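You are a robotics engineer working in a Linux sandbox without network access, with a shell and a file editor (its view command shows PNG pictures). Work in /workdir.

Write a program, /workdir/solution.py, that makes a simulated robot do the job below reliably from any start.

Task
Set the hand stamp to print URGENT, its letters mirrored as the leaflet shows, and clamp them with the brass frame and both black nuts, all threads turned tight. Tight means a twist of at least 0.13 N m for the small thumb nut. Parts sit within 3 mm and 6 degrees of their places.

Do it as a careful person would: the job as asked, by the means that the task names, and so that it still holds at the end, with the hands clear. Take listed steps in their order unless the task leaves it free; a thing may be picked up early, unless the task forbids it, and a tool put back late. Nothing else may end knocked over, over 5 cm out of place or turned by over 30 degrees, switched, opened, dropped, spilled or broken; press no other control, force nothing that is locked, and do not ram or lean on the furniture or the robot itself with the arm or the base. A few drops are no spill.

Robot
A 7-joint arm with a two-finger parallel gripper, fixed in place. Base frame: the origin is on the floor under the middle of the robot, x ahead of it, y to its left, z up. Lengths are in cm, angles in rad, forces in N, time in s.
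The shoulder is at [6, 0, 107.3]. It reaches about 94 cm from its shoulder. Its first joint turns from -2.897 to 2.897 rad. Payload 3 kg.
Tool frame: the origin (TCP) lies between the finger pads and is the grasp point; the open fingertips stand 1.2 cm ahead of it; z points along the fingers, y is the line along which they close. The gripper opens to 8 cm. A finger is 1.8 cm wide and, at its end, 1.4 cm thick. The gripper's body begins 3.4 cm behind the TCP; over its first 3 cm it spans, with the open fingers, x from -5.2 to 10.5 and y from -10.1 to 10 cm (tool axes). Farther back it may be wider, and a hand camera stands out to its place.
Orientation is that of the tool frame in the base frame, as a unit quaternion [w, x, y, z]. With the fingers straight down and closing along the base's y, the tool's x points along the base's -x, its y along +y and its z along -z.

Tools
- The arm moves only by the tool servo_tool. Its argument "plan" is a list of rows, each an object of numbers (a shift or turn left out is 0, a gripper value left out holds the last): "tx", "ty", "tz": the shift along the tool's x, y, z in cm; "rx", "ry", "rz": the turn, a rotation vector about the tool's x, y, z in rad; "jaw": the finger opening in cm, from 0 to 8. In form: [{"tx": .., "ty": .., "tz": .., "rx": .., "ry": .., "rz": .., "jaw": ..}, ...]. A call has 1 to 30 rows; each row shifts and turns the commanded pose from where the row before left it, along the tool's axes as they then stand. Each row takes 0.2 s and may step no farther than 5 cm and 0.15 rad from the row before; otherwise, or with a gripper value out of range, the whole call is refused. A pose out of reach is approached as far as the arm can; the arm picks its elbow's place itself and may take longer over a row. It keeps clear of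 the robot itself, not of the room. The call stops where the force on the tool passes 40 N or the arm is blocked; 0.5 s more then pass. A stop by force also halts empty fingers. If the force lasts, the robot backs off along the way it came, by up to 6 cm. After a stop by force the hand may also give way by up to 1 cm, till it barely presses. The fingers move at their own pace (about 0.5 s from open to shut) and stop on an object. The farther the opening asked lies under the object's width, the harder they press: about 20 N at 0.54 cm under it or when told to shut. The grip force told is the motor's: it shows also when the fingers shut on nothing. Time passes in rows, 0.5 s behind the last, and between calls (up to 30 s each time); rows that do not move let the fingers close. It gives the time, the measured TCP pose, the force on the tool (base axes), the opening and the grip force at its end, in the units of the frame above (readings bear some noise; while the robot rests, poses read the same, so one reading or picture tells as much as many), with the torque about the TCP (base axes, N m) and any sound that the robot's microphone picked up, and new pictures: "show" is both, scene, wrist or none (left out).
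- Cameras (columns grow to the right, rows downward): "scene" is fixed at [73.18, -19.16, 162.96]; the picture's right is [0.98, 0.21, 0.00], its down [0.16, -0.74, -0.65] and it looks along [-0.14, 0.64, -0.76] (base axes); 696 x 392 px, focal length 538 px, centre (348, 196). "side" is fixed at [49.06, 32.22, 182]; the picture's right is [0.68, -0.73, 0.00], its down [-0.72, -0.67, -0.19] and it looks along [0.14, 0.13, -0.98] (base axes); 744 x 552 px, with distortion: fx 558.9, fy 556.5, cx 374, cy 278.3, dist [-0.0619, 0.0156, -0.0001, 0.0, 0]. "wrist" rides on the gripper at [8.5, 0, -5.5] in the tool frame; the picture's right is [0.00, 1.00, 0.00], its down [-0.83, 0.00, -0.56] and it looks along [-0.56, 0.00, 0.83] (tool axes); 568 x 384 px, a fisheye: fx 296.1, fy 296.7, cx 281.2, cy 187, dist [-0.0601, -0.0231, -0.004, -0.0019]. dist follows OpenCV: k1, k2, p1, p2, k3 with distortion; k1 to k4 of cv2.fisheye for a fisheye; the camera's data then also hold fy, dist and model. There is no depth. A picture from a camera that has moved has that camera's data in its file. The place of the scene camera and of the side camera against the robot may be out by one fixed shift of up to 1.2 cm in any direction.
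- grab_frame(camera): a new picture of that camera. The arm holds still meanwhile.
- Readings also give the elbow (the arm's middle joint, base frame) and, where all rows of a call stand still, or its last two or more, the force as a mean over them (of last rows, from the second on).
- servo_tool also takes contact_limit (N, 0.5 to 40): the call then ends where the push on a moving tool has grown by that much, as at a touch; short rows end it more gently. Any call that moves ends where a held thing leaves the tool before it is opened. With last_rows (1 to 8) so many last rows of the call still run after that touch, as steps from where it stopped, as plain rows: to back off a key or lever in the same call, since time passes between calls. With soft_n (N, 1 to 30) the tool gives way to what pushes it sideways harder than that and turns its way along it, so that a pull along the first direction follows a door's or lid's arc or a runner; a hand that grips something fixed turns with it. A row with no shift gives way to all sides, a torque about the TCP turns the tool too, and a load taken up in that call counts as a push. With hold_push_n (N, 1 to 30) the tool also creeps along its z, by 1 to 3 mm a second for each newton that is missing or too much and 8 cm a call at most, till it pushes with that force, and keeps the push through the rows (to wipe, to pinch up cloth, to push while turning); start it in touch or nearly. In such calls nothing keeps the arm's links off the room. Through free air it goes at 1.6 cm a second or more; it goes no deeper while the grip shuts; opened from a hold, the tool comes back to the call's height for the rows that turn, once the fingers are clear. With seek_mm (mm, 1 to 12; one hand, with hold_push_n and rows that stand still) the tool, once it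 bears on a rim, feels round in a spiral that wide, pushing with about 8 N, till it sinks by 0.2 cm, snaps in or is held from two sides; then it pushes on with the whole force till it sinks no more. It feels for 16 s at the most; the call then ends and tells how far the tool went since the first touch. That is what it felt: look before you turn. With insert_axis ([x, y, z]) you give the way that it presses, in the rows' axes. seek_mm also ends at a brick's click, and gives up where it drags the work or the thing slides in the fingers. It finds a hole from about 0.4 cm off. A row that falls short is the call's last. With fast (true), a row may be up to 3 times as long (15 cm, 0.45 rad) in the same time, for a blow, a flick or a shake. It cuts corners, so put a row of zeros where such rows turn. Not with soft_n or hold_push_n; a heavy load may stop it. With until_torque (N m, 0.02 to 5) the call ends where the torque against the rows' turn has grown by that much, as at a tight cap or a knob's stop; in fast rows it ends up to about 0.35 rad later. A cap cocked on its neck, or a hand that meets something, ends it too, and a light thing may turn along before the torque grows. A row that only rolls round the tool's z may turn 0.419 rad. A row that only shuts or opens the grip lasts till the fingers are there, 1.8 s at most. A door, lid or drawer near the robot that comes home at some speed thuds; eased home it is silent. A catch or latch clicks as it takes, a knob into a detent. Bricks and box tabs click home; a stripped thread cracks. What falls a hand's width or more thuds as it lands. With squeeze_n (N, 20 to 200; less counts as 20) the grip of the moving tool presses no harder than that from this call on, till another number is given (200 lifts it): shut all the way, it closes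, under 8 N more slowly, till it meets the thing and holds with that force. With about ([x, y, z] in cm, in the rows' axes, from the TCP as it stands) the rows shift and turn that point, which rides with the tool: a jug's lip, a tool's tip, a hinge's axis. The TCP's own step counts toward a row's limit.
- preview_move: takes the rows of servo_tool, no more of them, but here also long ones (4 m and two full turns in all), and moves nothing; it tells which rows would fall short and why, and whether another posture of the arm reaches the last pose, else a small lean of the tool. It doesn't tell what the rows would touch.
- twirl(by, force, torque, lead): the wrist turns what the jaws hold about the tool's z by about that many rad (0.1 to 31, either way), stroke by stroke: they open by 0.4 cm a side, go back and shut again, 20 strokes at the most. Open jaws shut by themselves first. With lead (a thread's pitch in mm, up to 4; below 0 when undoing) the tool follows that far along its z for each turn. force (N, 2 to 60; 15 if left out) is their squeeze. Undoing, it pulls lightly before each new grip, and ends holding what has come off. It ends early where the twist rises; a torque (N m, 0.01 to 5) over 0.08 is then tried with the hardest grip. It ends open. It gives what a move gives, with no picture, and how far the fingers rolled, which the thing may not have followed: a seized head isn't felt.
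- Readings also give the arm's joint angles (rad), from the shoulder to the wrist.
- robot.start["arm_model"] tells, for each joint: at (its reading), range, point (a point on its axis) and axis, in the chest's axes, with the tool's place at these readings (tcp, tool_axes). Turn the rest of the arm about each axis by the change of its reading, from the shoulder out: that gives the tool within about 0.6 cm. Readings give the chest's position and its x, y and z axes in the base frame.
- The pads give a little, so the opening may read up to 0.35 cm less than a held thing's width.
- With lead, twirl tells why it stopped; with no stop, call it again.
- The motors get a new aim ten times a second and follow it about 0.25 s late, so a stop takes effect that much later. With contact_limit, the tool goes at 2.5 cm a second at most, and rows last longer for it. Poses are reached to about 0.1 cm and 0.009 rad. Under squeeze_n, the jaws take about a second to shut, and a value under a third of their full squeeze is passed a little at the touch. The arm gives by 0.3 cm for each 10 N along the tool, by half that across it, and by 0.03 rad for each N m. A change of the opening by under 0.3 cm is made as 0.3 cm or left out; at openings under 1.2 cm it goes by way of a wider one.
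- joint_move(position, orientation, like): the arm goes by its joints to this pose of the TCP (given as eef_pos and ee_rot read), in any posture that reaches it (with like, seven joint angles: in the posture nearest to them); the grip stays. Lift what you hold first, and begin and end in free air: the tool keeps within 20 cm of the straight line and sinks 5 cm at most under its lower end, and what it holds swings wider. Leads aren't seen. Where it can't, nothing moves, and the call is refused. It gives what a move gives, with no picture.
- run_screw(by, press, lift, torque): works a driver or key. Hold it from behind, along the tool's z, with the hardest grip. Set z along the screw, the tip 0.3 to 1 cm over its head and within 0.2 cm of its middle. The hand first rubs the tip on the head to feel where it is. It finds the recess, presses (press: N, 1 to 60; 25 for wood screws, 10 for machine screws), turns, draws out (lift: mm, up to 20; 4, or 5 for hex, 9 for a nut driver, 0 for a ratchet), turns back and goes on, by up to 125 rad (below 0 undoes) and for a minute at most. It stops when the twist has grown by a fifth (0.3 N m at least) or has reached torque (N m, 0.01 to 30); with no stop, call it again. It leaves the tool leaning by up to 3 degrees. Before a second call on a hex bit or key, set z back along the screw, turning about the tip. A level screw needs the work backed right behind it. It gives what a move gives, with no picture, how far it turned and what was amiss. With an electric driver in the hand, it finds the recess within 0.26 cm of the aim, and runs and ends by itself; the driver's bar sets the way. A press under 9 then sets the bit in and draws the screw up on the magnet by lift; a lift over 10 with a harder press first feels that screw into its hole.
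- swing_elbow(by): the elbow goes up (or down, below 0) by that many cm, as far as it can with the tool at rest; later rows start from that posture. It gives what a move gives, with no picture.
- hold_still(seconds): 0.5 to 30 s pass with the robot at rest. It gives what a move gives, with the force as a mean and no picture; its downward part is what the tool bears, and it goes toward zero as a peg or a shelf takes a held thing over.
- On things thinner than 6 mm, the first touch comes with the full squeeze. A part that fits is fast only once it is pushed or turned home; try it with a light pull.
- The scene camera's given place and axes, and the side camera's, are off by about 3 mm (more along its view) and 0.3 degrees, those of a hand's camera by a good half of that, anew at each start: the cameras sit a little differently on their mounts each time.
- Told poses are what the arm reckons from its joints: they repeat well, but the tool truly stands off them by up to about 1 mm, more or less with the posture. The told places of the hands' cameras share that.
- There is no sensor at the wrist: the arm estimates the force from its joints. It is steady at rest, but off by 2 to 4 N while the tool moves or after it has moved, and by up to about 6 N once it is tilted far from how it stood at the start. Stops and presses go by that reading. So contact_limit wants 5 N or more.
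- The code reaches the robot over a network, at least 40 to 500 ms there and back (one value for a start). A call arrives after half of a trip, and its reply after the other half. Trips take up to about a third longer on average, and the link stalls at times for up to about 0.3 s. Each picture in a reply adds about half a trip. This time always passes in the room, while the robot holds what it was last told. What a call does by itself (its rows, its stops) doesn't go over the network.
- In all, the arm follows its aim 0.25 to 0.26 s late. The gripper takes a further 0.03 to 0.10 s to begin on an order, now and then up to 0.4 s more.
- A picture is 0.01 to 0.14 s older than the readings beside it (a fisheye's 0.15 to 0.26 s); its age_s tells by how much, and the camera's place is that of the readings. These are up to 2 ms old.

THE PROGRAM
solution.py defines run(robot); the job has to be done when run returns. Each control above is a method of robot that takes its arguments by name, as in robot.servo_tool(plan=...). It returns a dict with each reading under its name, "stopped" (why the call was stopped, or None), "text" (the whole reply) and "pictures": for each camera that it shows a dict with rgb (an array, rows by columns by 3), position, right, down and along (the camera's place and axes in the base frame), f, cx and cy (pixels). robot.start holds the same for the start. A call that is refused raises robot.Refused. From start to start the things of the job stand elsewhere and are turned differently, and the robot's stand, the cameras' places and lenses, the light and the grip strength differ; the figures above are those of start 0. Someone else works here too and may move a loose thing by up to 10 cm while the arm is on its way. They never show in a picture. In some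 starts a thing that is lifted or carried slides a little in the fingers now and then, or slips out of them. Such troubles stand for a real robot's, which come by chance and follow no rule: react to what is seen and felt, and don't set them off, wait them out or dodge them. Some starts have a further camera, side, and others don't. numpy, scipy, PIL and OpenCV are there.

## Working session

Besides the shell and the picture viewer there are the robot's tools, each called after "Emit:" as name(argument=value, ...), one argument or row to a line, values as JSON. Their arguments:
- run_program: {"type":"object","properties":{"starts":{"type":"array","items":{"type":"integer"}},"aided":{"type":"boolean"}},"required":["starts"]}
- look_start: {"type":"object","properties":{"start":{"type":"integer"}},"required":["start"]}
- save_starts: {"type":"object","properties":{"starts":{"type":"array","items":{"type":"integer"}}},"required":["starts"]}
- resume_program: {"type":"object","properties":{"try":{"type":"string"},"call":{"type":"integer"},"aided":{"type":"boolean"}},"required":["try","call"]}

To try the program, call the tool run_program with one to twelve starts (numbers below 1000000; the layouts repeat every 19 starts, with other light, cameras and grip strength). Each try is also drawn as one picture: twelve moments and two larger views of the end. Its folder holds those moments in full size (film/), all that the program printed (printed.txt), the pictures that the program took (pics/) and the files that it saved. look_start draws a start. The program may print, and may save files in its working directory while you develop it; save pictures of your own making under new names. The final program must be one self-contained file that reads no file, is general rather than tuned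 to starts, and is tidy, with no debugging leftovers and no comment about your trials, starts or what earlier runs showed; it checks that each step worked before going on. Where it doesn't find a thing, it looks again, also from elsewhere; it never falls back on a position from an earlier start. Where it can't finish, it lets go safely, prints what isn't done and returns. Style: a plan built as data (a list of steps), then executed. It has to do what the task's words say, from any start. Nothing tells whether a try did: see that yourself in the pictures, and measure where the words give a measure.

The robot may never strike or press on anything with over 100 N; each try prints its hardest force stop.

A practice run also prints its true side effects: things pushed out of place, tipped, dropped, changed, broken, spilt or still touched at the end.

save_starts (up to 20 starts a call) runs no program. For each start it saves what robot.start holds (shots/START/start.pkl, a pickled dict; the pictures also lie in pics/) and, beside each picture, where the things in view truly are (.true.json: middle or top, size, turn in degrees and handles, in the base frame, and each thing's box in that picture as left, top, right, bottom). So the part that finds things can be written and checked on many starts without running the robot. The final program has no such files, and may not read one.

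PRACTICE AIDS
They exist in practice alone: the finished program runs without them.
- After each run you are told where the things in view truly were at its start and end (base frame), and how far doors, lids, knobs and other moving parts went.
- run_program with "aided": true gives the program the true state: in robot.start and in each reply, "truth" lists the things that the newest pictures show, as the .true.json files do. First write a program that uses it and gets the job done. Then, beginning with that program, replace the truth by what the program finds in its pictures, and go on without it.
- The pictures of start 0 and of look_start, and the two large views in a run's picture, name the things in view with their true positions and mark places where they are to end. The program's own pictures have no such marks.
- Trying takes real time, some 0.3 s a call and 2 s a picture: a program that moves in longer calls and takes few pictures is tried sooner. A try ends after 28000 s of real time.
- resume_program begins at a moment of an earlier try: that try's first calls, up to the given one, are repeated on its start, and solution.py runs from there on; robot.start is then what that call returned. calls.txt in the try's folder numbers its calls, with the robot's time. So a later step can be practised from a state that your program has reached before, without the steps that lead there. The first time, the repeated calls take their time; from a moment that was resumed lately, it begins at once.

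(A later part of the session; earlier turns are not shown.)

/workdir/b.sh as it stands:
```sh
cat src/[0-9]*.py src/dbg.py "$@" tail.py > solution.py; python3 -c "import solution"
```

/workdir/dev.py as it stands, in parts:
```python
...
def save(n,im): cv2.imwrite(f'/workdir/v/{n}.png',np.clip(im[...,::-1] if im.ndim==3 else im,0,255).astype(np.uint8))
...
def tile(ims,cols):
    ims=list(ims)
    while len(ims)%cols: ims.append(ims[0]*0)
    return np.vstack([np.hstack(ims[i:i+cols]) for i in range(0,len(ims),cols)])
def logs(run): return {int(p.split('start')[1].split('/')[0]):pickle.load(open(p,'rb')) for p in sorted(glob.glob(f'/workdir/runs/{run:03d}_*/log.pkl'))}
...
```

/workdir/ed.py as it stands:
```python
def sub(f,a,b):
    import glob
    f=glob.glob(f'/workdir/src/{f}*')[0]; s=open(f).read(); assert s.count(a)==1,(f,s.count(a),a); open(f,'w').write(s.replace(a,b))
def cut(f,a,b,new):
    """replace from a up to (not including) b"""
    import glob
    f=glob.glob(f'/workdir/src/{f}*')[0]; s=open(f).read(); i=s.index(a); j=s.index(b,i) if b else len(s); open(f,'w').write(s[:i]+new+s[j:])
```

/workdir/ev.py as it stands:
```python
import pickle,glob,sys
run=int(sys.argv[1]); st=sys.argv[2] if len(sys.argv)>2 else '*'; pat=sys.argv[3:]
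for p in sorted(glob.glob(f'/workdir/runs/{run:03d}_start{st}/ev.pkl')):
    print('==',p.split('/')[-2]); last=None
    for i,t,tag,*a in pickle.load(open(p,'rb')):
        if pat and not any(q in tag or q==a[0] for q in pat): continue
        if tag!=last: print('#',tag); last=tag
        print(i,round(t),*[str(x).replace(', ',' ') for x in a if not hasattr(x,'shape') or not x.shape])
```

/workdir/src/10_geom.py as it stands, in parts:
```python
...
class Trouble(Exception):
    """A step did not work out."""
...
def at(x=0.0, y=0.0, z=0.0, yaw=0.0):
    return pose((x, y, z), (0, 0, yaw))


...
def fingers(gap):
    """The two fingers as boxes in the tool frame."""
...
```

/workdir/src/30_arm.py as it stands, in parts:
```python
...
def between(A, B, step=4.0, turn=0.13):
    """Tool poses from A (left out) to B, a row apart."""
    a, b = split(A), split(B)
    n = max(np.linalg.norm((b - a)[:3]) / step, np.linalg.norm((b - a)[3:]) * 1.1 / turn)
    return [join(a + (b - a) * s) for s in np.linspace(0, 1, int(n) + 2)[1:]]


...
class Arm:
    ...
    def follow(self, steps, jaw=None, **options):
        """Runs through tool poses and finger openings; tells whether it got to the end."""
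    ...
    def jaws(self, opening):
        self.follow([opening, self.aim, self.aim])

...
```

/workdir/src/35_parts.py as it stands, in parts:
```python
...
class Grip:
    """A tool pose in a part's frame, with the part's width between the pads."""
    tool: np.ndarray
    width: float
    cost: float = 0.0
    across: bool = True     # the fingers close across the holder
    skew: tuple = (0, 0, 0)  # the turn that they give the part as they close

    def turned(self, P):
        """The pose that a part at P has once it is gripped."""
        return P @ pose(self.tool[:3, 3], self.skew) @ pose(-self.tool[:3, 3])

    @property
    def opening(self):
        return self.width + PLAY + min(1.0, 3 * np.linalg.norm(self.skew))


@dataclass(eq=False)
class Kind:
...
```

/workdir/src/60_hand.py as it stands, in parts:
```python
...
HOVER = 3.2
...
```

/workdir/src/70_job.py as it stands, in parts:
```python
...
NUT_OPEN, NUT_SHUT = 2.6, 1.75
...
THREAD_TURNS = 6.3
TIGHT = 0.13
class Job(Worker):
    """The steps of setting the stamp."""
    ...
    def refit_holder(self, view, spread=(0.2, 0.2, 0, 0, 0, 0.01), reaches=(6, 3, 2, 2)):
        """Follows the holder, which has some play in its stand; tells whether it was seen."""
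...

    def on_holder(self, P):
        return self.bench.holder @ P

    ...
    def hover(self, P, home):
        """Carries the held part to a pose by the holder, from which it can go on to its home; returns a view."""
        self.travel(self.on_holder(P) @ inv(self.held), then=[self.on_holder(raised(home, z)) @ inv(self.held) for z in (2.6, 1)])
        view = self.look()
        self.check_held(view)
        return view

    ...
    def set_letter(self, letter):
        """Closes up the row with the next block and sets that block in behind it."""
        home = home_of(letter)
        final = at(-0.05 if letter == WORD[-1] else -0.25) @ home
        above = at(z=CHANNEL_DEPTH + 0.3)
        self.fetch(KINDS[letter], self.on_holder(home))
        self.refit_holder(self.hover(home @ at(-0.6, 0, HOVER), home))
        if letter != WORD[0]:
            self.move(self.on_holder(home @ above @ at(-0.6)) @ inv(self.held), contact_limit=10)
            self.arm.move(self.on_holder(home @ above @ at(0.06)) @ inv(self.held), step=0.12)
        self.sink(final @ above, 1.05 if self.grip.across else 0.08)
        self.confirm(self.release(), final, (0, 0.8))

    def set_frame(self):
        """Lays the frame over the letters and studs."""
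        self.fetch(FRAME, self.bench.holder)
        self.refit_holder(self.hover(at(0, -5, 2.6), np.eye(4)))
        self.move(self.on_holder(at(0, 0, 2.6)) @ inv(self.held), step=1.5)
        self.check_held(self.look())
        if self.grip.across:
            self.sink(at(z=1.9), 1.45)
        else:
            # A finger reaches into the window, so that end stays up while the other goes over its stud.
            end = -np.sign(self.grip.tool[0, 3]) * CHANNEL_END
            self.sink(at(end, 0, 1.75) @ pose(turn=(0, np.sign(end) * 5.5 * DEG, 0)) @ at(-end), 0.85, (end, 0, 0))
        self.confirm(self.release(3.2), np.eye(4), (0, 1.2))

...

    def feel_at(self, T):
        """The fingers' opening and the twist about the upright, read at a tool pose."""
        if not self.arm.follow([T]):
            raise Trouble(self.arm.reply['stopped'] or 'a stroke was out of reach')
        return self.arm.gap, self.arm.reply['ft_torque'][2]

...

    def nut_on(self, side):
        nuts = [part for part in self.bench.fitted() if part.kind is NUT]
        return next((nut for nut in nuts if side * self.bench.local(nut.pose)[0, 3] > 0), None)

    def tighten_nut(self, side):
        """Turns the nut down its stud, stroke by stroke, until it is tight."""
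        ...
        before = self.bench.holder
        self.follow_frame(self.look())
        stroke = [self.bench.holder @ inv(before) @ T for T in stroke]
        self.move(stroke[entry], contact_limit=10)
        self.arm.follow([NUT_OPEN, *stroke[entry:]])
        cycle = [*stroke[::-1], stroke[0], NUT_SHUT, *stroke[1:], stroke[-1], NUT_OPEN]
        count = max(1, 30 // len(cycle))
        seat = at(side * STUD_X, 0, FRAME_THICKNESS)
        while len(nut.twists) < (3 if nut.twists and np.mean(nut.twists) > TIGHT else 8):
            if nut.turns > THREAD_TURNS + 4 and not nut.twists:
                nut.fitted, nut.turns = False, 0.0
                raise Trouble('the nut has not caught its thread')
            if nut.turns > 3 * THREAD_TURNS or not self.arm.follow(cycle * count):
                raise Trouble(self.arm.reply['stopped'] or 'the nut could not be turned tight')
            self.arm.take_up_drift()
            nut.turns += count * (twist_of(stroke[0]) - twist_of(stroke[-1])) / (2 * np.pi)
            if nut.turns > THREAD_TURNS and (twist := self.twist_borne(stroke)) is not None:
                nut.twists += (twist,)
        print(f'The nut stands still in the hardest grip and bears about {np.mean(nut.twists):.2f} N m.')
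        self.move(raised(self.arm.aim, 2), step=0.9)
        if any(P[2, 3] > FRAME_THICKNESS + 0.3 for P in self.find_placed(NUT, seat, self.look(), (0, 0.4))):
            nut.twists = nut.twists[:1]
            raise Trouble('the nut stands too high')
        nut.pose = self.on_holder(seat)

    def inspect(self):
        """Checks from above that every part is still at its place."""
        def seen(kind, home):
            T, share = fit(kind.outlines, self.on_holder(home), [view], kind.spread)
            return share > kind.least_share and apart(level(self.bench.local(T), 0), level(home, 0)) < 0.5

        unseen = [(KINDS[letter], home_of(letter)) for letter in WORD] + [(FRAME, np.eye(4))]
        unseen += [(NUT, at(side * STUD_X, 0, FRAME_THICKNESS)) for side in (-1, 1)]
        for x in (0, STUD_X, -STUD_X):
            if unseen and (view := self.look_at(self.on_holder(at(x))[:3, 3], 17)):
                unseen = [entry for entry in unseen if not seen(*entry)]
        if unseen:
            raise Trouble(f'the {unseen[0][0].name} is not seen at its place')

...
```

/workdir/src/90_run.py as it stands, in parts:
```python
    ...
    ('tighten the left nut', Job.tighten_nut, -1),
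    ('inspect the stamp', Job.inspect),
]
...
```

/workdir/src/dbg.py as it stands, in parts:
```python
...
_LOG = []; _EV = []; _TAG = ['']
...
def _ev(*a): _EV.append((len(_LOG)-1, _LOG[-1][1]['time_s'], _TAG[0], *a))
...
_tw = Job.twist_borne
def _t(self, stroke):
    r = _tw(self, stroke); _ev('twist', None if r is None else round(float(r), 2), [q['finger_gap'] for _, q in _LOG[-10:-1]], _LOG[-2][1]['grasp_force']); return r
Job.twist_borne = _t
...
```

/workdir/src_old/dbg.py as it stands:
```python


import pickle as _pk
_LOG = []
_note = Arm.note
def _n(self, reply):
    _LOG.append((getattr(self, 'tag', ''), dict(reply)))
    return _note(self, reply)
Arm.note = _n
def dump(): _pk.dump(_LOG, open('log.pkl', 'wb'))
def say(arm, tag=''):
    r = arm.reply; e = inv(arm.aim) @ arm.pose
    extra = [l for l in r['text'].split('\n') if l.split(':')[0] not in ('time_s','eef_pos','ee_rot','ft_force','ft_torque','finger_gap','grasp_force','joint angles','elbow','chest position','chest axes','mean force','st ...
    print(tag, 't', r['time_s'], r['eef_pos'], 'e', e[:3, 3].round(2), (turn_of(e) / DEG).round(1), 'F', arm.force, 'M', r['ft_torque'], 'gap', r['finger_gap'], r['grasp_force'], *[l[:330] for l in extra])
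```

```bash
cd /workdir; python3 - <<'E'
from ed import *
cut('70','    def feel_at(self, T):','    def nut_on(self, side):','''    def turn(self, steps):
        if not self.arm.follow(steps):
            raise Trouble(self.arm.reply['stopped'] or 'a stroke was out of reach')

    def twist_borne(self, stroke):
        """The twist that the nut bears in the hardest grip, or None while it still follows the fingers.

        A nut that stands still spreads the pads as they climb over one of its corners. The twist
        is what the reading drops by when the fingers open there, with the arm at rest."""
        steps = [T for A, B in zip(stroke, stroke[1:]) for T in between(A, B, turn=0.11)][-12:]
        self.turn([*steps[::-1], steps[0], 0])
        gaps = []
        while len(steps) > 1 and not (len(gaps) > 1 and np.ptp(gaps) > 0.045 and gaps[-1] > gaps[-2]):
            steps.pop(0)
            self.turn(steps[:1])
            gaps.append(self.arm.gap)
        twist = self.arm.reply['ft_torque'][2]
        self.arm.jaws(NUT_OPEN)
        twist -= self.arm.reply['ft_torque'][2]
        self.turn([0, *steps, steps[-1], NUT_OPEN])
        return twist if np.ptp(gaps) > 0.045 else None

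''')
sub('70',"""            if nut.turns > 3 * THREAD_TURNS or not self.arm.follow(cycle * count):
                raise Trouble(self.arm.reply['stopped'] or 'the nut could not be turned tight')
""","""            if nut.turns > 4 * THREAD_TURNS:
                raise Trouble('the nut could not be turned tight')
            self.turn(cycle * count)
""")
sub('70',"""        while len(nut.twists) < (3 if nut.twists and np.mean(nut.twists) > TIGHT else 8):""","""        while len(nut.twists) < (3 if nut.twist > TIGHT else 6):""")
sub('70',"""bears about {np.mean(nut.twists):.2f} N m""","""bears {nut.twist:.2f} N m""")
sub('70',"""    def inspect(self):""",'''    def check_tight(self):
        """Gives more strokes to a nut that has not borne the twist asked for."""
        for side in (1, -1):
            nut = self.nut_on(side)
            if nut.twist < TIGHT:
                nut.twists = nut.twists[-1:]
                self.tighten_nut(side)
            if nut.twist < TIGHT:
                raise Trouble('a nut has borne too little twist')

    def inspect(self):''')
sub('35',"""    @property
    def tipping_grips(self):""",'''    @property
    def twist(self):
        return np.mean(self.twists[-3:]) if self.twists else 0.0

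    @property
    def tipping_grips(self):''')
sub('90',"""    ('inspect the stamp', Job.inspect),""","""    ('make sure that both nuts are tight', Job.check_tight),
    ('inspect the stamp', Job.inspect),""")
sub('70',"""    def on_holder(self, P):""",'''    def follow_holder(self, view):
        if not self.refit_holder(view) and not self.refit_holder(view, (1, 1, 0, 0, 0, 0.1), (10, 5, 3, 2)):
            raise Trouble('the holder is not at its place')

    def on_holder(self, P):''')
sub('70',"self.refit_holder(self.hover(home @ at(-0.6, 0, HOVER), home))","self.follow_holder(self.hover(home @ at(-0.6, 0, HOVER), home))")
sub('70',"self.refit_holder(self.hover(at(0, -5, 2.6), np.eye(4)))","self.follow_holder(self.hover(at(0, -5, 2.6), np.eye(4)))")
s=open('src/dbg.py').read()
s=s.replace("""    r = _tw(self, stroke); _ev('twist', None if r is None else round(float(r), 2), [q['finger_gap'] for _, q in _LOG[-10:-1]], _LOG[-2][1]['grasp_force']); return r""","""    n = len(_LOG); r = _tw(self, stroke); _ev('twist', None if r is None else round(float(r), 2), [q['finger_gap'] for _, q in _LOG[n:-2]], _LOG[-3][1]['grasp_force']); return r""")
open('src/dbg.py','w').write(s)
E
sh b.sh
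```

```text
(no output)
```

Emit:
run_program(
  starts=[89,71,72,73,75],
  aided=true,
)

```text
start 89: the program ran to its end; ended at 877 s after 407 calls; force stops 0; side effects: none; picture: runs/037_start89/film.png
truly, at the start (base frame, cm): letter u block middle [58.5, 42.0, 75.2], turned 32.0 degrees; letter r block middle [82.2, 25.0, 75.2], turned 113.0 degrees; letter g block middle [64.8, 33.2, 75.2], turned 82.0 degrees; letter e block middle [53.3, 46.6, 75.2], turned 83.0 degrees; letter n block middle [48.0, 29.0, 75.2], turned -25.0 degrees; letter t block middle [60.1, 49.0, 75.2], turned -2.0 degrees; brass frame middle [73.2, 21.6, 75.6], turned -45.0 degrees; small thumb nut middle [57.3, 21.2, 74.5], turned 52.0 degrees; small thumb nut middle [72.1, 11.3, 74.5], turned -80.0 degrees
truly, at the end (base frame, cm): letter u block middle [75.9, 36.4, 82.6], turned -45.0 degrees; letter r block middle [74.6, 37.7, 82.6], turned -45.0 degrees; letter g block middle [73.4, 38.9, 82.6], turned -45.0 degrees; letter e block middle [72.1, 40.2, 82.6], turned -45.0 degrees; letter n block middle [70.9, 41.4, 82.6], turned -45.0 degrees; letter t block middle [69.6, 42.7, 82.6], turned -45.0 degrees; brass frame middle [72.7, 39.6, 82.4], turned -45.0 degrees; small thumb nut middle [78.5, 33.9, 83.1], turned 21.0 degrees; small thumb nut middle [67.1, 45.2, 83.1], turned -115.0 degrees; stamp holder middle [72.8, 39.5, 79.5], turned -45.0 degrees; stamp leaflet middle [85.5, 48.7, 87.3], turned -47.0 degrees; letter c block middle [57.3, 36.0, 75.2], turned -49.0 degrees; frame rest middle [73.2, 21.6, 74.7], turned -45.0 degrees; letter f block middle [47.9, 34.8, 75.2], turned -39.0 degrees; sender label middle [95.8, 16.9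, 80.5], turned 45.0 degrees; green seal middle [99.5, 12.5, 80.6], turned -45.0 degrees
truly, parts that move: white carton right top flap turns from 90 (shut) to 0 (open) degrees: -0 at the start, -0 to -0 on the way, -0 at the end; white carton right bottom flap turns from 90 (shut) to 0 (open) degrees: -0 at the start, -0 to -0 on the way, -0 at the end; white carton right wall turns from 90 (shut) to 0 (open) degrees: 2 at the start, 2 to 2 on the way, 2 at the end
set the letter E: stopped in row 2: the force on the tool changed by as much as was asked; the commanded pose now lies on the row's line, as far along as the tool got
set the letter E: stopped in row 17: the held thing left the tool; the commanded pose is now the measured one
The nut stands still in the hardest grip and bears 0.24 N m.
The nut stands still in the hardest grip and bears 0.30 N m.
The stamp is set to URGENT and clamped.
t 877.0 calls 364 cpu 22

start 71: the program ran to its end; ended at 300 s after 216 calls; force stops 0; side effects: none; picture: runs/037_start71/film.png
truly, at the start (base frame, cm): letter u block middle [40.2, 49.4, 75.2], turned -45.0 degrees; letter r block middle [48.9, 55.3, 75.2], turned 110.0 degrees; letter g block middle [53.8, 46.2, 75.2], turned 75.0 degrees; letter e block middle [58.4, 22.7, 75.2], turned -180.0 degrees; letter n block middle [57.1, 61.0, 75.2], turned 104.0 degrees; letter t block middle [46.5, 45.8, 75.2], turned -80.0 degrees; brass frame middle [67.2, 26.8, 75.6], turned -49.0 degrees; small thumb nut middle [48.1, 31.0, 74.5], turned -11.0 degrees; small thumb nut middle [67.2, 12.7, 74.5], turned 39.0 degrees; letter f block middle [44.4, 38.3, 75.2], turned -39.0 degrees; letter c block middle [53.8, 39.5, 75.2], turned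 -49.0 degrees; stamp holder middle [69.3, 43.1, 79.5], turned -45.0 degrees; frame rest middle [67.2, 26.8, 74.7], turned -49.0 degrees; red tape gun middle [37.1, 63.1, 76.9], turned 55.0 degrees
truly, at the end (base frame, cm): letter u block middle [72.4, 39.9, 82.6], turned -45.0 degrees; letter r block middle [71.2, 41.2, 82.6], turned -45.0 degrees; letter g block middle [69.9, 42.4, 82.6], turned -45.0 degrees; letter e block middle [68.7, 43.6, 82.6], turned -45.0 degrees; letter n block middle [67.5, 44.9, 82.6], turned 135.0 degrees; letter t block middle [66.1, 46.3, 82.6], turned -45.0 degrees; brass frame middle [67.3, 26.8, 75.6], turned -49.0 degrees; small thumb nut middle [48.1, 31.0, 74.5], turned -11.0 degrees; small thumb nut middle [67.2, 12.7, 74.5], turned 39.0 degrees; frame rest middle [67.2, 26.8, 74.7], turned -49.0 degrees; letter c block middle [53.8, 39.5, 75.2], turned -49.0 degrees; stamp holder middle [69.3, 43.1, 79.5], turned -45.0 degrees; letter f block middle [44.4, 38.3, 75.2], turned -39.0 degrees; sender label middle [92.3, 20.4, 80.5], turned 45.0 degrees; postcard middle [83.4, 4.2, 75.4], turned -45.0 degrees; green seal middle [95.9, 16.0, 80.6], turned -45.0 degrees
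truly, parts that move: white carton right bottom flap turns from 90 (shut) to 0 (open) degrees: -0 at the start, -0 to -0 on the way, -0 at the end; white carton right wall turns from 90 (shut) to 0 (open) degrees: 2 at the start, 2 to 2 on the way, 2 at the end; white carton right top flap turns from 90 (shut) to 0 (open) degrees: -0 at the start, -0 to -0 on the way, -0 at the end; white carton back wall turns from 90 (shut) to 0 (open) degrees: 178 at the start, 178 to 178 on the way, 178 at the end; white carton back bottom flap turns from 90 (shut) to 0 (open) degrees: 0 at the start, 0 to 0 on the way, 0 at the end
lay on the brass frame: stopped in row 4: the held thing left the tool; the commanded pose is now the measured one
lay on the brass frame: the hand has no room at the frame
let go: there is no clear way
let go: there is no clear way
let go: there is no clear way
Not done: lay on the brass frame, set on the right nut, tighten the right nut, set on the left nut, tighten the left nut, make sure that both nuts are tight, inspect the stamp
t 300.1 calls 165 cpu 22

start 72: the program ran to its end; ended at 765 s after 358 calls; force stops 0; side effects: none; picture: runs/037_start72/film.png
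truly, at the start (base frame, cm): letter u block middle [41.9, 50.9, 75.2], turned -51.0 degrees; letter r block middle [55.9, 39.4, 75.2], turned -116.0 degrees; letter g block middle [44.3, 44.0, 75.2], turned 84.0 degrees; letter e block middle [47.3, 47.7, 75.2], turned -15.0 degrees; letter n block middle [57.5, 11.4, 75.2], turned 89.0 degrees; letter t block middle [32.7, 42.0, 75.2], turned -69.0 degrees; brass frame middle [55.1, 24.1, 75.6], turned -46.0 degrees; small thumb nut middle [69.0, 21.0, 74.5], turned -1.0 degrees; small thumb nut middle [44.7, 31.2, 74.5], turned -121.0 degrees; letter f block middle [37.3, 38.3, 75.2], turned -39.0 degrees; letter c block middle [46.7, 39.5, 75.2], turned -49.0 degrees; stamp holder middle [62.2, 43.1, 79.5], turned -45.0 degrees; red tape gun middle [30.1, 63.1, 76.9], turned 55.0 degrees
truly, at the end (base frame, cm): letter u block middle [65.3, 39.9, 82.6], turned -45.0 degrees; letter r block middle [64.1, 41.2, 82.6], turned -45.0 degrees; letter g block middle [62.8, 42.5, 82.6], turned -45.0 degrees; letter e block middle [61.6, 43.7, 82.6], turned -45.0 degrees; letter n block middle [60.4, 44.9, 82.6], turned 135.0 degrees; letter t block middle [59.1, 46.2, 82.6], turned -45.0 degrees; brass frame middle [62.2, 43.0, 82.4], turned -45.0 degrees; small thumb nut middle [56.6, 48.7, 83.1], turned -47.0 degrees; small thumb nut middle [67.9, 37.4, 83.1], turned -151.0 degrees; stamp holder middle [62.2, 43.1, 79.5], turned -45.0 degrees; stamp leaflet middle [71.8, 56.4, 87.3], turned -50.0 degrees; letter c block middle [46.7, 39.5, 75.2], turned -49.0 degrees; frame rest middle [55.1, 24.1, 74.7], turned -46.0 degrees; letter f block middle [37.3, 38.3, 75.2], turned -39.0 degrees; sender label middle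 [85.2, 20.4, 80.5], turned 45.0 degrees; green seal middle [88.8, 16.0, 80.6], turned -45.0 degrees
truly, parts that move: white carton right wall turns from 90 (shut) to 0 (open) degrees: 2 at the start, 2 to 2 on the way, 2 at the end
The nut stands still in the hardest grip and bears 0.21 N m.
The nut stands still in the hardest grip and bears 0.23 N m.
The stamp is set to URGENT and clamped.
t 765.3 calls 330 cpu 16

start 73: the program ran to its end; ended at 742 s after 361 calls; force stops 0; side effects: none; picture: runs/037_start73/film.png
truly, at the start (base frame, cm): letter u block middle [41.7, 33.5, 75.2], turned 128.0 degrees; letter r block middle [45.2, 64.0, 75.2], turned -49.0 degrees; letter g block middle [53.8, 26.9, 75.2], turned 35.0 degrees; letter e block middle [53.4, 16.9, 75.2], turned 142.0 degrees; letter n block middle [41.8, 67.5, 75.2], turned 75.0 degrees; letter t block middle [35.1, 49.1, 75.2], turned -12.0 degrees; brass frame middle [54.7, 34.7, 75.6], turned -43.0 degrees; small thumb nut middle [45.3, 30.7, 74.5], turned 73.0 degrees; small thumb nut middle [46.0, 46.3, 74.5], turned 109.0 degrees; frame rest middle [54.7, 34.7, 74.7], turned -43.0 degrees; postcard middle [69.3, 11.3, 75.4], turned -45.0 degrees; letter c block middle [39.7, 46.6, 75.2], turned -49.0 degrees; stamp holder middle [55.2, 50.2, 79.5], turned -45.0 degrees
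truly, at the end (base frame, cm): letter u block middle [58.2, 47.2, 82.6], turned -45.0 degrees; letter r block middle [57.0, 48.4, 82.6], turned -45.0 degrees; letter g block middle [55.7, 49.7, 82.6], turned -45.0 degrees; letter e block middle [54.5, 50.9, 82.6], turned -45.0 degrees; letter n block middle [53.3, 52.2, 82.6], turned 135.0 degrees; letter t block middle [52.0, 53.5, 82.6], turned -45.0 degrees; brass frame middle [55.2, 50.3, 82.4], turned -45.0 degrees; small thumb nut middle [49.5, 55.9, 83.1], turned 26.0 degrees; small thumb nut middle [60.8, 44.5, 83.1], turned 73.0 degrees; stamp holder middle [55.1, 50.2, 79.5], turned -45.0 degrees; frame rest middle [54.7, 34.7, 74.7], turned -43.0 degrees; letter c block middle [39.7, 46.6, 75.2], turned -49.0 degrees; stamp leaflet middle [62.5, 75.2, 87.3], turned -43.0 degrees; letter f block middle [30.3, 45.4, 75.2], turned -39.0 degrees; sender label middle [78.1, 27.5, 80.5], turned 45.0 degrees; green seal middle [81.8, 23.1, 80.6], turned -45.0 degrees
truly, parts that move: white carton right top flap turns from 90 (shut) to 0 (open) degrees: -0 at the start, -0 to -0 on the way, -0 at the end; kraft envelope blank left flap turns from 180 (shut) to 0 (open) degrees: 21.1 at the start, 21.1 to 21.1 on the way, 21.1 at the end
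set the letter U: stopped in row 12: the held thing left the tool; the commanded pose is now the measured one
set the letter E: stopped in row 1: the held thing left the tool; the commanded pose is now the measured one
The nut stands still in the hardest grip and bears 0.47 N m.
The nut stands still in the hardest grip and bears 0.43 N m.
The stamp is set to URGENT and clamped.
t 742.0 calls 320 cpu 17

start 75: the program ran to its end; ended at 920 s after 418 calls; force stops 0; side effects: none; picture: runs/037_start75/film.png
truly, at the start (base frame, cm): letter u block middle [44.3, 43.5, 75.2], turned 71.0 degrees; letter r block middle [57.2, 28.0, 75.2], turned 54.0 degrees; letter g block middle [31.7, 28.2, 75.2], turned -161.0 degrees; letter e block middle [51.5, 11.2, 75.2], turned 27.0 degrees; letter n block middle [31.6, 42.8, 75.2], turned -130.0 degrees; letter t block middle [63.1, 24.6, 75.2], turned -31.0 degrees; brass frame middle [57.4, 20.0, 75.6], turned -45.0 degrees; small thumb nut middle [50.7, 17.2, 74.5], turned -165.0 degrees; small thumb nut middle [38.3, 27.0, 74.5], turned 21.0 degrees; letter f block middle [33.8, 34.8, 75.2], turned -39.0 degrees; letter c block middle [43.2, 36.0, 75.2], turned -49.0 degrees; stamp holder middle [58.7, 39.6, 79.5], turned -45.0 degrees; frame rest middle [57.4, 20.0, 74.7], turned -45.0 degrees
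truly, at the end (base frame, cm): letter u block middle [61.9, 36.5, 82.6], turned -45.0 degrees; letter r block middle [60.6, 37.7, 82.6], turned -45.0 degrees; letter g block middle [59.3, 39.0, 82.6], turned -45.0 degrees; letter e block middle [58.1, 40.2, 82.6], turned -45.0 degrees; letter n block middle [56.9, 41.5, 82.6], turned -45.0 degrees; letter t block middle [55.6, 42.7, 82.6], turned -45.0 degrees; brass frame middle [58.8, 39.6, 82.4], turned -45.0 degrees; small thumb nut middle [64.3, 33.9, 83.1], turned 167.0 degrees; small thumb nut middle [53.1, 45.3, 83.1], turned -67.0 degrees; stamp holder middle [58.7, 39.6, 79.5], turned -45.0 degrees; stamp leaflet middle [71.8, 52.7, 87.3], turned -58.0 degrees; letter c block middle [43.2, 36.0, 75.2], turned -49.0 degrees; frame rest middle [57.4, 20.0, 74.7], turned -45.0 degrees; letter f block middle [33.8, 34.8, 75.2], turned -39.0 degrees; red tape gun middle [26.5, 59.6, 76.9], turned 55.0 degrees; sender label middle [81.7, 16.9, 80.5], turned 45.0 degrees
truly, parts that move: white carton right wall turns from 90 (shut) to 0 (open) degrees: 2 at the start, 2 to 2 on the way, 2 at the end; white carton right top flap turns from 90 (shut) to 0 (open) degrees: -0 at the start, -0 to -0 on the way, -0 at the end; white carton right bottom flap turns from 90 (shut) to 0 (open) degrees: -0 at the start, -0 to -0 on the way, -0 at the end
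set the letter N: stopped in row 10: the held thing left the tool; the commanded pose is now the measured one
The nut stands still in the hardest grip and bears 0.22 N m.
set on the left nut: the nut does not go into its place
The nut stands still in the hardest grip and bears 0.16 N m.
The stamp is set to URGENT and clamped.
t 920.4 calls 386 cpu 14
```

```bash
cd /workdir; python3 chk.py 37; python3 ev.py 37 71 frame; python3 ev.py 37 '*' twist; python3 ev.py 37 75 "set on the left"; python3 ev.py 37 89 "letter E"
```

```text
== 71 (L14) t=300 grip=25.9
    29 set the letter U stop stopped in row 10: the force on the tool changed by as much as was ask
    157 lay on the brass frame stop stopped in row 4: the held thing left the tool; the commanded pose is 
    157 lay on the brass frame TROUBLE stopped in row 4: the held thing left the tool; the commanded pose is 
    160 lay on the brass frame shift frame
    160 lay on the brass frame TROUBLE the hand has no room at the frame
    161 lay on the brass frame TROUBLE there is no clear way
    162 lay on the brass frame TROUBLE there is no clear way
    163 lay on the brass frame TROUBLE there is no clear way
 refit shares 0.89 None
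== 72 (L15) t=765 grip=25.7
    28 set the letter R shift R
    154 lay on the brass frame stop stopped in row 14: the force on the tool changed by as much as was ask
    159 lay on the brass frame stop stopped in row 11: the force on the tool changed by as much as was ask
    173 lay on the brass frame stop stopped in row 10: the force on the tool changed by as much as was ask
    180 lay on the brass frame stop stopped in row 14: the force on the tool changed by as much as was ask
    187 lay on the brass frame stop stopped in row 6: the force on the tool changed by as much as was aske
    194 lay on the brass frame stop stopped in row 14: the force on the tool changed by as much as was ask
    right lean 0 past 32.0 z 83.1;    left lean 0 past 32.0 z 83.1; refit shares 0.97 0.68
== 73 (L16) t=742 grip=43.8
    23 set the letter U stop stopped in row 12: the held thing left the tool; the commanded pose is
    23 set the letter U TROUBLE stopped in row 12: the held thing left the tool; the commanded pose is
    87 set the letter E stop stopped in row 1: the held thing left the tool; the commanded pose is 
    87 set the letter E TROUBLE stopped in row 1: the held thing left the tool; the commanded pose is 
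    257 set on the left nut stop stopped in row 10: the force on the tool changed by as much as was ask
    right lean 0 past 44.0 z 83.1;    left lean 0 past 45.0 z 83.1; refit shares 0.97 0.55
== 75 (L18) t=920 grip=22.7
    93 set the letter N stop stopped in row 10: the held thing left the tool; the commanded pose is
    93 set the letter N TROUBLE stopped in row 10: the held thing left the tool; the commanded pose is
    163 set on the right nut stop stopped in row 8: the force on the tool changed by as much as was aske
    235 set on the left nut stop stopped in row 9: the force on the tool changed by as much as was aske
    242 set on the left nut stop stopped in row 9: the force on the tool changed by as much as was aske
    246 set on the left nut stop stopped in row 9: the force on the tool changed by as much as was aske
    253 set on the left nut stop stopped in row 8: the force on the tool changed by as much as was aske
    257 set on the left nut stop stopped in row 10: the force on the tool changed by as much as was ask
    264 set on the left nut stop stopped in row 9: the force on the tool changed by as much as was aske
    268 set on the left nut stop stopped in row 9: the force on the tool changed by as much as was aske
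    275 set on the left nut stop stopped in row 10: the force on the tool changed by as much as was ask
    282 set on the left nut stop stopped in row 10: the force on the tool changed by as much as was ask
    293 set on the left nut stop stopped in row 10: the force on the tool changed by as much as was ask
    295 set on the left nut TROUBLE the nut does not go into its place
    316 set on the left nut stop stopped in row 9: the force on the tool changed by as much as was aske
    323 set on the left nut stop stopped in row 9: the force on the tool changed by as much as was aske
    330 set on the left nut stop stopped in row 10: the force on the tool changed by as much as was ask
    right lean 0 past 31.0 z 83.1;    left lean 0 past 33.0 z 83.1; refit shares 0.86 0.31
== 89 (L13) t=877 grip=31.8
    28 set the letter R shift R
    59 set the letter G shift G
    97 set the letter E stop stopped in row 2: the force on the tool changed by as much as was aske
    97 set the letter E TROUBLE stopped in row 2: the force on the tool changed by as much as was aske
    112 set the letter E stop stopped in row 17: the held thing left the tool; the commanded pose is
    112 set the letter E TROUBLE stopped in row 17: the held thing left the tool; the commanded pose is
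    129 set the letter E stop stopped in row 7: the force on the tool changed by as much as was aske
    right lean 45 past 32.0 z 83.1;    left lean 0 past 35.0 z 83.1; refit shares 0.93 0.66
== 037_start71
# lay on the brass frame
131 238 search frame [-18.0 -14.1 -8.2]
133 242 search frame [-14.0 -21.0 -8.2]
135 245 search frame [-15.0 -6.0 -8.2]
137 248 search frame [-26.0 -8.0 -8.2]
139 252 search frame [-28.0 -22.0 -8.2]
141 255 search frame [0.0 -13.0 -8.2]
143 260 search frame [-20.0 4.0 -8.2]
145 264 search frame [-0.0 -25.0 -8.2]
147 268 search frame [0.0 0.0 0.0]
149 272 search frame [0.0 6.0 -8.2]
152 280 take frame grip x-7.3 yaw-90 lean34 skew0 [10.02 -12.95 -6.92 -0.6 -0.37 -3.38]
153 281 take [-0.01 0.02 0.09 -0.09 0.13 -0.31] 0.88
156 285 fit_held [0.01 -0.03 -0.0 -0.9 0.05 0.13] 0.9
157 287 stop stopped in row 4: the held thing left the tool; the commanded pose is  [62.44 32.27 78.66] [-2.2 -0.4 -1.2] -0.03
157 287 TROUBLE stopped in row 4: the held thing left the tool; the commanded pose is now the me
160 291 shift frame
160 291 TROUBLE the hand has no room at the frame
161 295 preview no [53.64 27.61 96.0 -157.61 -64.53 -28.37]
161 295 preview no [53.64 27.61 96.0 -157.61 -64.53 -28.37]
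161 295 preview no [53.64 27.61 96.0 -157.61 -64.53 -28.37]
161 295 preview no [53.64 27.61 96.0 -157.61 -64.53 -28.37]
161 295 preview no [53.64 27.61 96.0 -157.61 -64.53 -28.37]
161 295 preview no [53.64 27.61 96.0 -157.61 -64.53 -28.37]
161 295 preview no [53.64 27.61 96.0 -157.61 -64.53 -28.37]
161 295 TROUBLE there is no clear way
162 297 preview no [53.64 27.61 96.0 -157.58 -64.59 -29.09]
162 297 preview no [53.64 27.61 96.0 -157.58 -64.59 -29.09]
162 297 preview no [53.64 27.61 96.0 -157.58 -64.59 -29.09]
162 297 preview no [53.64 27.61 96.0 -157.58 -64.59 -29.09]
162 297 preview no [53.64 27.61 96.0 -157.58 -64.59 -29.09]
162 297 preview no [53.64 27.61 96.0 -157.58 -64.59 -29.09]
162 297 preview no [53.64 27.61 96.0 -157.58 -64.59 -29.09]
162 297 TROUBLE there is no clear way
163 299 preview no [53.64 27.61 96.0 -157.05 -64.45 -30.24]
163 299 preview no [53.64 27.61 96.0 -157.05 -64.45 -30.24]
163 299 preview no [53.64 27.61 96.0 -157.05 -64.45 -30.24]
163 299 preview no [53.64 27.61 96.0 -157.05 -64.45 -30.24]
163 299 preview no [53.64 27.61 96.0 -157.05 -64.45 -30.24]
163 299 preview no [53.64 27.61 96.0 -157.05 -64.45 -30.24]
163 299 preview no [53.64 27.61 96.0 -157.05 -64.45 -30.24]
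163 299 TROUBLE there is no clear way
== 037_start71
== 037_start72
# tighten the right nut
239 505 twist 0.25 [2.09 2.07 2.05 2.07 2.09 2.11] 25.0
248 526 twist 0.21 [2.09 2.07 2.05 2.05 2.09 2.11] 25.6
257 546 twist 0.18 [2.11 2.09 2.05 2.05 2.07 2.11] 25.1
# tighten the left nut
303 717 twist 0.2 [2.11 2.09 2.05 2.05 2.09 2.11] 25.2
313 737 twist 0.19 [2.11 2.09 2.07 2.05 2.07 2.09 2.11] 25.3
322 757 twist 0.29 [2.11 2.11 2.09 2.05 2.05 2.09] 25.3
== 037_start73
# tighten the right nut
226 484 twist 0.35 [2.08 2.08 2.08 2.08 2.05 2.02 2.02 2.02 2.02 2.05] 42.9
233 503 twist 0.41 [2.02 2.02 2.05 2.08] 43.1
240 522 twist 0.66 [2.02 2.02 2.05 2.08] 43.3
# tighten the left nut
294 693 twist 0.47 [2.02 2.02 2.02 2.02 2.05 2.08] 43.5
303 713 twist 0.42 [2.08 2.08 2.05 2.02 2.02 2.08] 43.0
312 733 twist 0.41 [2.08 2.08 2.05 2.02 2.02 2.05] 43.0
== 037_start75
# tighten the right nut
193 480 twist 0.05 [2.11 2.1 2.07 2.06 2.08 2.11] 21.7
202 502 twist 0.17 [2.11 2.11 2.08 2.06 2.06 2.1] 22.2
211 522 twist 0.12 [2.11 2.11 2.08 2.06 2.06 2.08] 22.1
220 544 twist 0.36 [2.13 2.11 2.1 2.06 2.06 2.08] 22.0
# tighten the left nut
365 874 twist 0.1 [2.06 2.08 2.11 2.13] 21.9
372 893 twist 0.22 [2.06 2.08 2.11 2.13] 22.4
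380 914 twist 0.15 [2.06 2.07 2.1 2.11 2.13] 22.5
== 037_start89
# tighten the right nut
270 617 twist 0.18 [2.04 2.02 2.02 2.02 2.02 2.04 2.06 2.09] 31.2
281 637 twist 0.24 [2.09 2.06 2.04 2.02 2.02 2.04 2.06 2.09] 31.3
293 659 twist 0.3 [2.09 2.06 2.04 2.02 2.04 2.04 2.04 2.06 2.09] 30.8
# tighten the left nut
338 829 twist 0.4 [2.04 2.04 2.04 2.04 2.09] 31.0
347 849 twist 0.22 [2.11 2.06 2.04 2.04 2.06 2.11] 31.3
356 868 twist 0.27 [2.11 2.06 2.04 2.04 2.06 2.11] 31.2
== 037_start75
# set on the left nut
223 550 take nut grip x0.0 yaw-180 lean-0 skew0 [-5.6 -23.38 -8.2 0.0 0.0 0.41]
224 551 take [0.04 0.01 0.0 0.0 0.0 0.0] 0.86
227 556 fit_held [-0.02 0.0 -0.01 0.0 -1.58 0.0] 0.73
230 564 fit_held [-0.03 0.0 -0.02 -0.0 -1.19 -0.0] 0.88
230 564 follow_frame [0.0 0.13 0.0 0.0 0.0 0.79] 0.51
235 571 stop stopped in row 9: the force on the tool changed by as much as was aske [53.3 45.09 84.76] [0.2 1.3 0.2] -0.11
237 573 fit_held [-0.02 -0.0 0.0 0.0 0.19 0.0] 0.81
242 580 stop stopped in row 9: the force on the tool changed by as much as was aske [53.24 45.11 84.78] [1.2 0.4 2.2] 0.04
244 583 fit_held [-0.02 -0.0 -0.01 0.01 0.24 -0.0] 0.82
246 587 stop stopped in row 9: the force on the tool changed by as much as was aske [53.42 45.16 84.76] [2.0 1.1 1.4] -0.09
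248 589 fit_held [-0.02 0.0 -0.01 -0.01 0.28 0.0] 0.82
253 596 stop stopped in row 8: the force on the tool changed by as much as was aske [53.29 45.15 84.76] [0.9 1.0 1.2] 0.09
255 598 fit_held [-0.02 0.0 -0.01 -0.0 0.29 0.0] 0.88
257 602 stop stopped in row 10: the force on the tool changed by as much as was ask [53.4 45.04 84.76] [0.9 0.9 3.5] -0.12
259 604 fit_held [-0.02 -0.0 -0.01 0.0 0.16 0.0] 0.88
264 611 stop stopped in row 9: the force on the tool changed by as much as was aske [53.17 44.88 84.76] [-0.9 3.0 0.8] -0.12
266 614 fit_held [-0.02 0.0 -0.02 -0.0 0.22 0.0] 0.88
268 618 stop stopped in row 9: the force on the tool changed by as much as was aske [53.51 45.25 84.77] [-1.2 1.0 1.2] 0.02
270 620 fit_held [-0.02 -0.01 -0.01 0.01 0.18 -0.0] 0.82
275 628 stop stopped in row 10: the force on the tool changed by as much as was ask [53.21 45.1 84.78] [1.0 0.1 2.2] 0.02
277 630 fit_held [-0.01 0.01 -0.0 -0.01 -0.12 -0.0] 0.85
282 638 stop stopped in row 10: the force on the tool changed by as much as was ask [53.55 44.98 84.77] [-0.1 0.6 1.9] 0.0
284 640 fit_held [-0.01 -0.0 -0.01 0.01 0.23 -0.0] 0.88
291 649 fit_held [-0.01 -0.0 -0.01 0.0 0.29 -0.0] 0.94
293 653 stop stopped in row 10: the force on the tool changed by as much as was ask [53.46 44.92 84.76] [-0.4 0.9 1.2] 0.0
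295 656 fit_held [-0.01 -0.0 -0.0 0.0 -0.03 0.0] 0.91
295 656 TROUBLE the nut does not go into its place
297 658 set_down [-3.0 -13.0 -8.2 0.0 0.0 -60.0]
299 664 fit_held [-0.01 0.0 -0.01 -0.0 0.2 0.0] 0.88
301 668 release [-3.01 -13.0 -8.21 0.28 0.38 -59.79] [0.9 0.0 1.1]
304 674 take nut grip x0.0 yaw90 lean-0 skew0 [-3.0 -13.0 -8.2 0.0 0.0 -0.0]
305 675 take [0.13 -0.17 0.0 0.0 0.0 -0.0] 0.89
308 680 fit_held [-0.01 0.03 -0.02 -2.21 -0.02 0.0] 0.76
311 686 fit_held [0.0 0.03 -0.02 -1.06 0.01 -0.0] 0.79
311 686 follow_frame [-0.09 -0.1 0.0 0.0 0.0 -0.47] 0.31
316 694 stop stopped in row 9: the force on the tool changed by as much as was aske [53.3 45.15 84.83] [0.3 2.1 1.8] -0.07
318 696 fit_held [0.01 0.03 -0.02 -0.51 -0.0 0.0] 0.79
323 703 stop stopped in row 9: the force on the tool changed by as much as was aske [53.12 45.01 84.83] [-0.2 -0.2 2.2] 0.01
325 705 fit_held [-0.0 0.01 -0.01 -0.0 -0.02 0.0] 0.79
330 713 stop stopped in row 10: the force on the tool changed by as much as was ask [53.3 45.27 84.84] [-1.1 0.9 3.3] -0.12
332 715 fit_held [-0.0 0.02 -0.01 0.22 -0.01 -0.0] 0.88
337 722 release [-8.13 0.03 0.82 0.12 0.24 0.0] [-2.9 2.3 4.4]
340 726 find_placed [-0.15 0.09 -0.09 0.0 0.0 -0.0] 0.86
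340 726 find_placed [-0.15 0.11 0.33 0.0 0.0 -0.0] 0.86
== 037_start89
# set the letter E
88 169 take E grip x-0.0 yaw-90 lean-0 skew0 [-18.87 -8.72 -8.2 0.0 0.0 128.05]
89 170 take [-0.07 -0.05 0.0 0.0 0.0 -0.22] 1.0
92 174 fit_held [0.01 0.01 0.04 0.98 0.07 0.01] 0.72
96 189 fit_held [-0.0 0.01 0.0 0.01 0.01 -0.01] 0.87
96 189 refit_holder [-0.0 -0.04 0.0 0.0 0.0 -0.04] 0.97
97 191 stop stopped in row 2: the force on the tool changed by as much as was aske [71.84 40.39 85.08] [-1.1 -0.9 1.7] -0.16
97 191 TROUBLE stopped in row 2: the force on the tool changed by as much as was asked; the com
99 193 set_down [-0.0 -15.0 -8.2 -0.0 -0.0 -90.0]
101 200 fit_held [0.02 0.01 0.0 0.08 0.08 -0.01] 0.78
103 203 release [0.02 -14.99 -8.19 0.08 0.03 -89.7] [0.2 -1.7 0.8]
106 210 take E grip x-0.2 yaw-180 lean-0 skew0 [-0.0 -15.0 -8.2 -0.0 -0.0 -90.0]
107 211 take [-0.08 0.08 0.0 0.0 0.0 0.05] 1.0
110 215 fit_held [0.01 0.0 0.03 -0.01 0.44 -0.02] 0.79
112 221 stop stopped in row 17: the held thing left the tool; the commanded pose is [59.85 28.53 80.02] [-1.2 -0.4 -0.3] -0.13
112 221 TROUBLE stopped in row 17: the held thing left the tool; the commanded pose is now the m
115 224 search E [-1.4 -17.0 -8.2]
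117 228 match 0.53 E on its back [65.19 56.69 74.0 -0.0 -0.0 -144.0]
117 228 match 0.8 E on its back [35.28 35.04 74.0 0.0 0.0 144.0]
117 228 match 0.94 E on its side [60.68 26.42 74.0 0.0 0.0 -72.0]
117 228 match 0.44 E on its side [43.87 26.27 74.0 0.0 0.0 36.0]
119 232 match 0.96 E on its side [60.64 26.51 74.0 0.0 0.0 -66.0]
120 236 take E on its side grip x0.9 yaw-180 lean-25 skew0 [0.6 -17.83 -8.2 0.0 0.0 -20.87]
124 241 fit_held [0.0 0.0 0.0 0.0 0.0 -0.0] 0.0
125 242 set_down [3.0 -19.0 -7.07 -18.3 -68.31 -26.14]
127 248 fit_held [0.0 0.0 0.0 -0.0 -0.0 -0.0] 0.0
129 251 stop stopped in row 7: the force on the tool changed by as much as was aske [61.11 25.5 77.06] [-1.1 -1.7 0.8] -0.14
129 251 release [3.02 -19.0 -6.72 -18.17 -68.3 -26.29] [-1.1 -1.7 0.8]
131 253 search E [1.7 -18.3 -8.2]
133 256 match 0.47 E on its face [89.85 31.67 74.0 0.0 0.0 126.0]
133 256 match 0.41 E on its side [87.4 17.8 74.0 0.0 0.0 126.0]
134 260 take E grip x-0.2 yaw-180 lean-0 skew0 [1.83 -18.28 -8.2 0.0 0.0 -29.24]
135 260 take [-0.07 -0.01 0.0 0.0 0.0 0.07] 1.0
138 265 fit_held [0.01 -0.0 0.04 0.0 0.4 -0.01] 0.8
141 272 fit_held [0.01 0.0 -0.0 -0.01 -0.07 -0.0] 0.8
141 272 refit_holder [-0.02 0.06 0.0 0.0 0.0 0.09] 0.99
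148 282 release [-1.06 -0.04 -0.77 0.3 0.31 0.13] [0.0 -0.7 0.7]
151 286 find_placed [0.12 -0.03 0.05 0.02 -0.4 0.03] 0.99
151 286 find_placed [-0.26 -0.02 -0.4 0.05 -0.28 -0.11] 0.19
```

View /workdir/runs/037_start71/film.png

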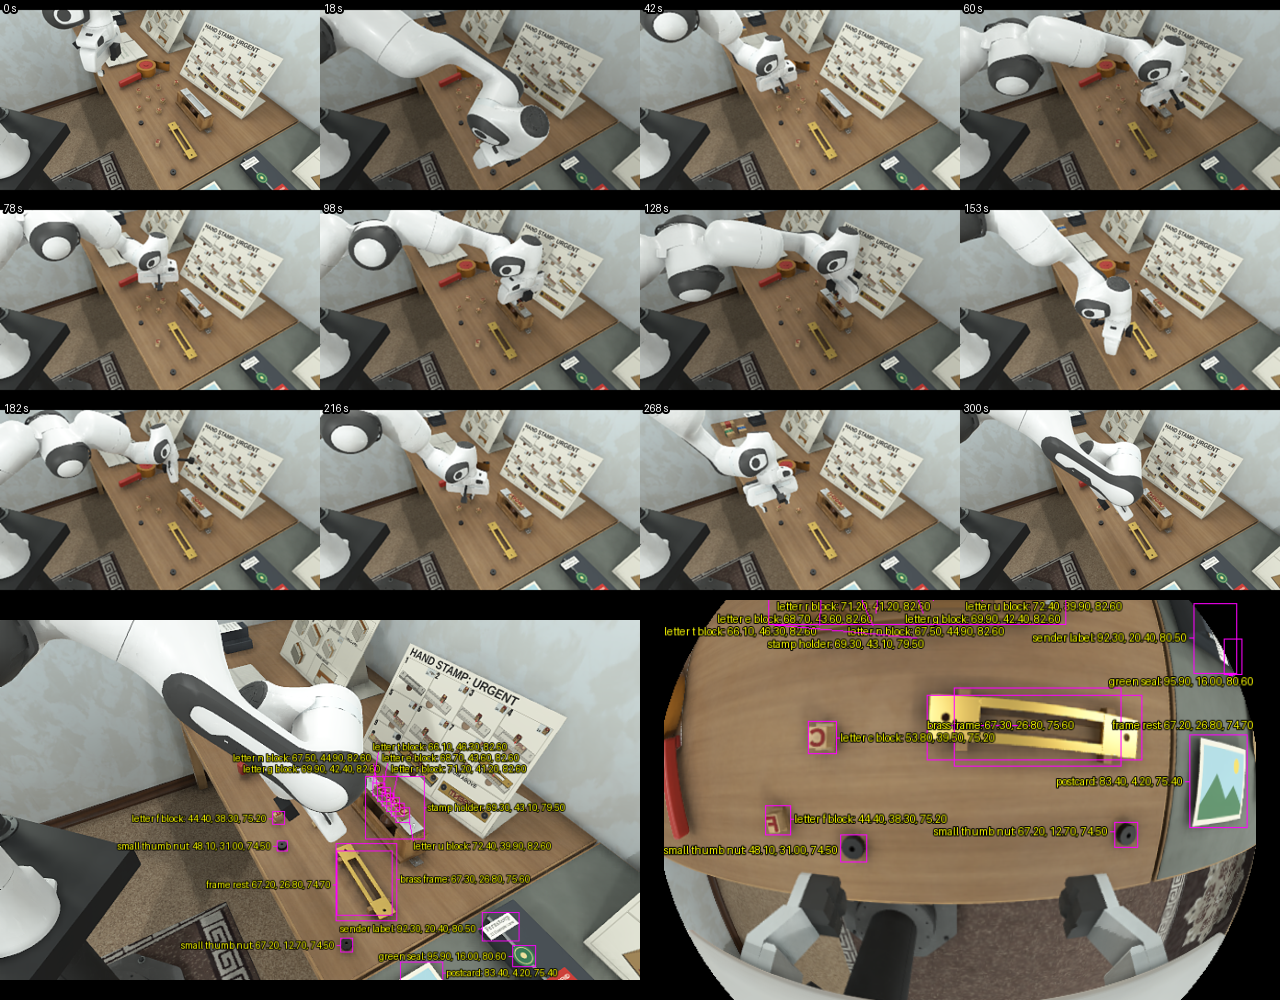

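```bash
cd /workdir; cat pic.py; python3 - <<'E'
from dev import *
R=logs(37); ims=[]
L=R[71]
for i,(t,r) in enumerate(L):
    if r.get('pictures') and 'wrist' in r['pictures'] and i in (6,8,10,12,141,145): ims.append(r['pictures']['wrist']['rgb']); print(i,t)
for i in (230,311): ims.append(R[75][i][1]['pictures']['wrist']['rgb'])
L=R[72]; i=[i for i,(t,r) in enumerate(L) if 'frame' in t and r.get('pictures')]; print(i); ims.append(L[i[3]][1]['pictures']['wrist']['rgb'])
save('a',tile(ims,3))
E
python3 ev.py 37 72 frame
```

```text
from dev import *
run,s=int(sys.argv[1]),int(sys.argv[2]); L=logs(run)[s]; ims=[]
for i in map(int,sys.argv[4:]):
    r=L[i][1]; im=r['pictures']['wrist']['rgb'].copy(); cv2.putText(im,str(i),(4,16),0,0.6,(255,255,0),2); ims.append(im)
    print(i,r['eef_pos'],[(th['name'],th['centre'],th.get('yaw'),th.get('tilt')) for th in r.get('truth',[]) if any(k in th['name'] for k in sys.argv[3].split(',')) and 'centre' in th])
save('a',cv2.resize(tile(ims,2),None,fx=1.3,fy=1.3,interpolation=cv2.INTER_CUBIC))
6 find the parts
8 find the parts
10 find the parts
12 find the parts
141 lay on the brass frame
145 lay on the brass frame
[134, 137, 140, 142, 149, 156, 161, 168, 175, 182, 189, 197]
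== 037_start72
# lay on the brass frame
133 252 take frame grip x0.0 yaw0 lean-0 skew0 [8.43 -18.47 -6.78 0.21 0.3 -1.19]
134 253 take [-0.15 0.03 -0.08 -0.01 -0.2 -0.18] 0.82
137 258 fit_held [0.04 -0.01 0.08 0.06 -0.4 0.06] 0.66
140 264 fit_held [-0.04 0.01 0.03 0.02 0.03 0.01] 0.56
140 264 refit_holder [0.01 0.02 0.0 0.0 0.0 -0.15] 0.98
142 267 fit_held [0.03 -0.01 0.06 0.01 -0.17 -0.01] 0.55
149 276 fit_held [-0.01 0.0 -0.02 0.02 -0.18 0.03] 0.5
154 284 stop stopped in row 14: the force on the tool changed by as much as was ask [62.05 43.16 83.45] [-1.0 0.7 1.7] 0.06
156 286 fit_held [0.03 -0.0 0.0 -0.0 0.21 -0.03] 0.57
159 291 stop stopped in row 11: the force on the tool changed by as much as was ask [62.19 43.25 83.85] [-1.3 1.9 -0.1] 0.05
161 293 fit_held [-0.0 -0.0 0.01 0.0 -0.13 -0.08] 0.52
168 303 fit_held [-0.01 0.0 -0.06 0.05 0.34 0.03] 0.47
173 310 stop stopped in row 10: the force on the tool changed by as much as was ask [62.21 43.11 83.93] [-1.1 2.3 0.5] -0.06
175 312 fit_held [0.01 -0.0 0.08 0.0 -0.5 -0.04] 0.53
180 320 stop stopped in row 14: the force on the tool changed by as much as was ask [62.01 43.13 83.45] [-1.1 2.4 2.1] -0.01
182 322 fit_held [0.01 0.0 -0.01 0.01 -0.45 0.0] 0.59
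187 328 stop stopped in row 6: the force on the tool changed by as much as was aske [62.26 43.38 84.31] [-1.5 0.1 1.0] -0.05
189 330 fit_held [-0.0 -0.0 -0.11 0.02 0.19 -0.09] 0.44
194 338 stop stopped in row 14: the force on the tool changed by as much as was ask [61.93 43.25 83.46] [-1.1 1.0 3.3] -0.02
194 338 release [-0.19 -0.09 0.75 0.11 -0.23 0.16] [-1.1 1.0 3.3]
197 342 find_placed [-0.23 -0.03 0.05 0.26 -0.09 -0.62] 0.76
197 342 find_placed [-0.15 -0.03 -0.97 -0.24 -1.02 -0.6] 0.69
```

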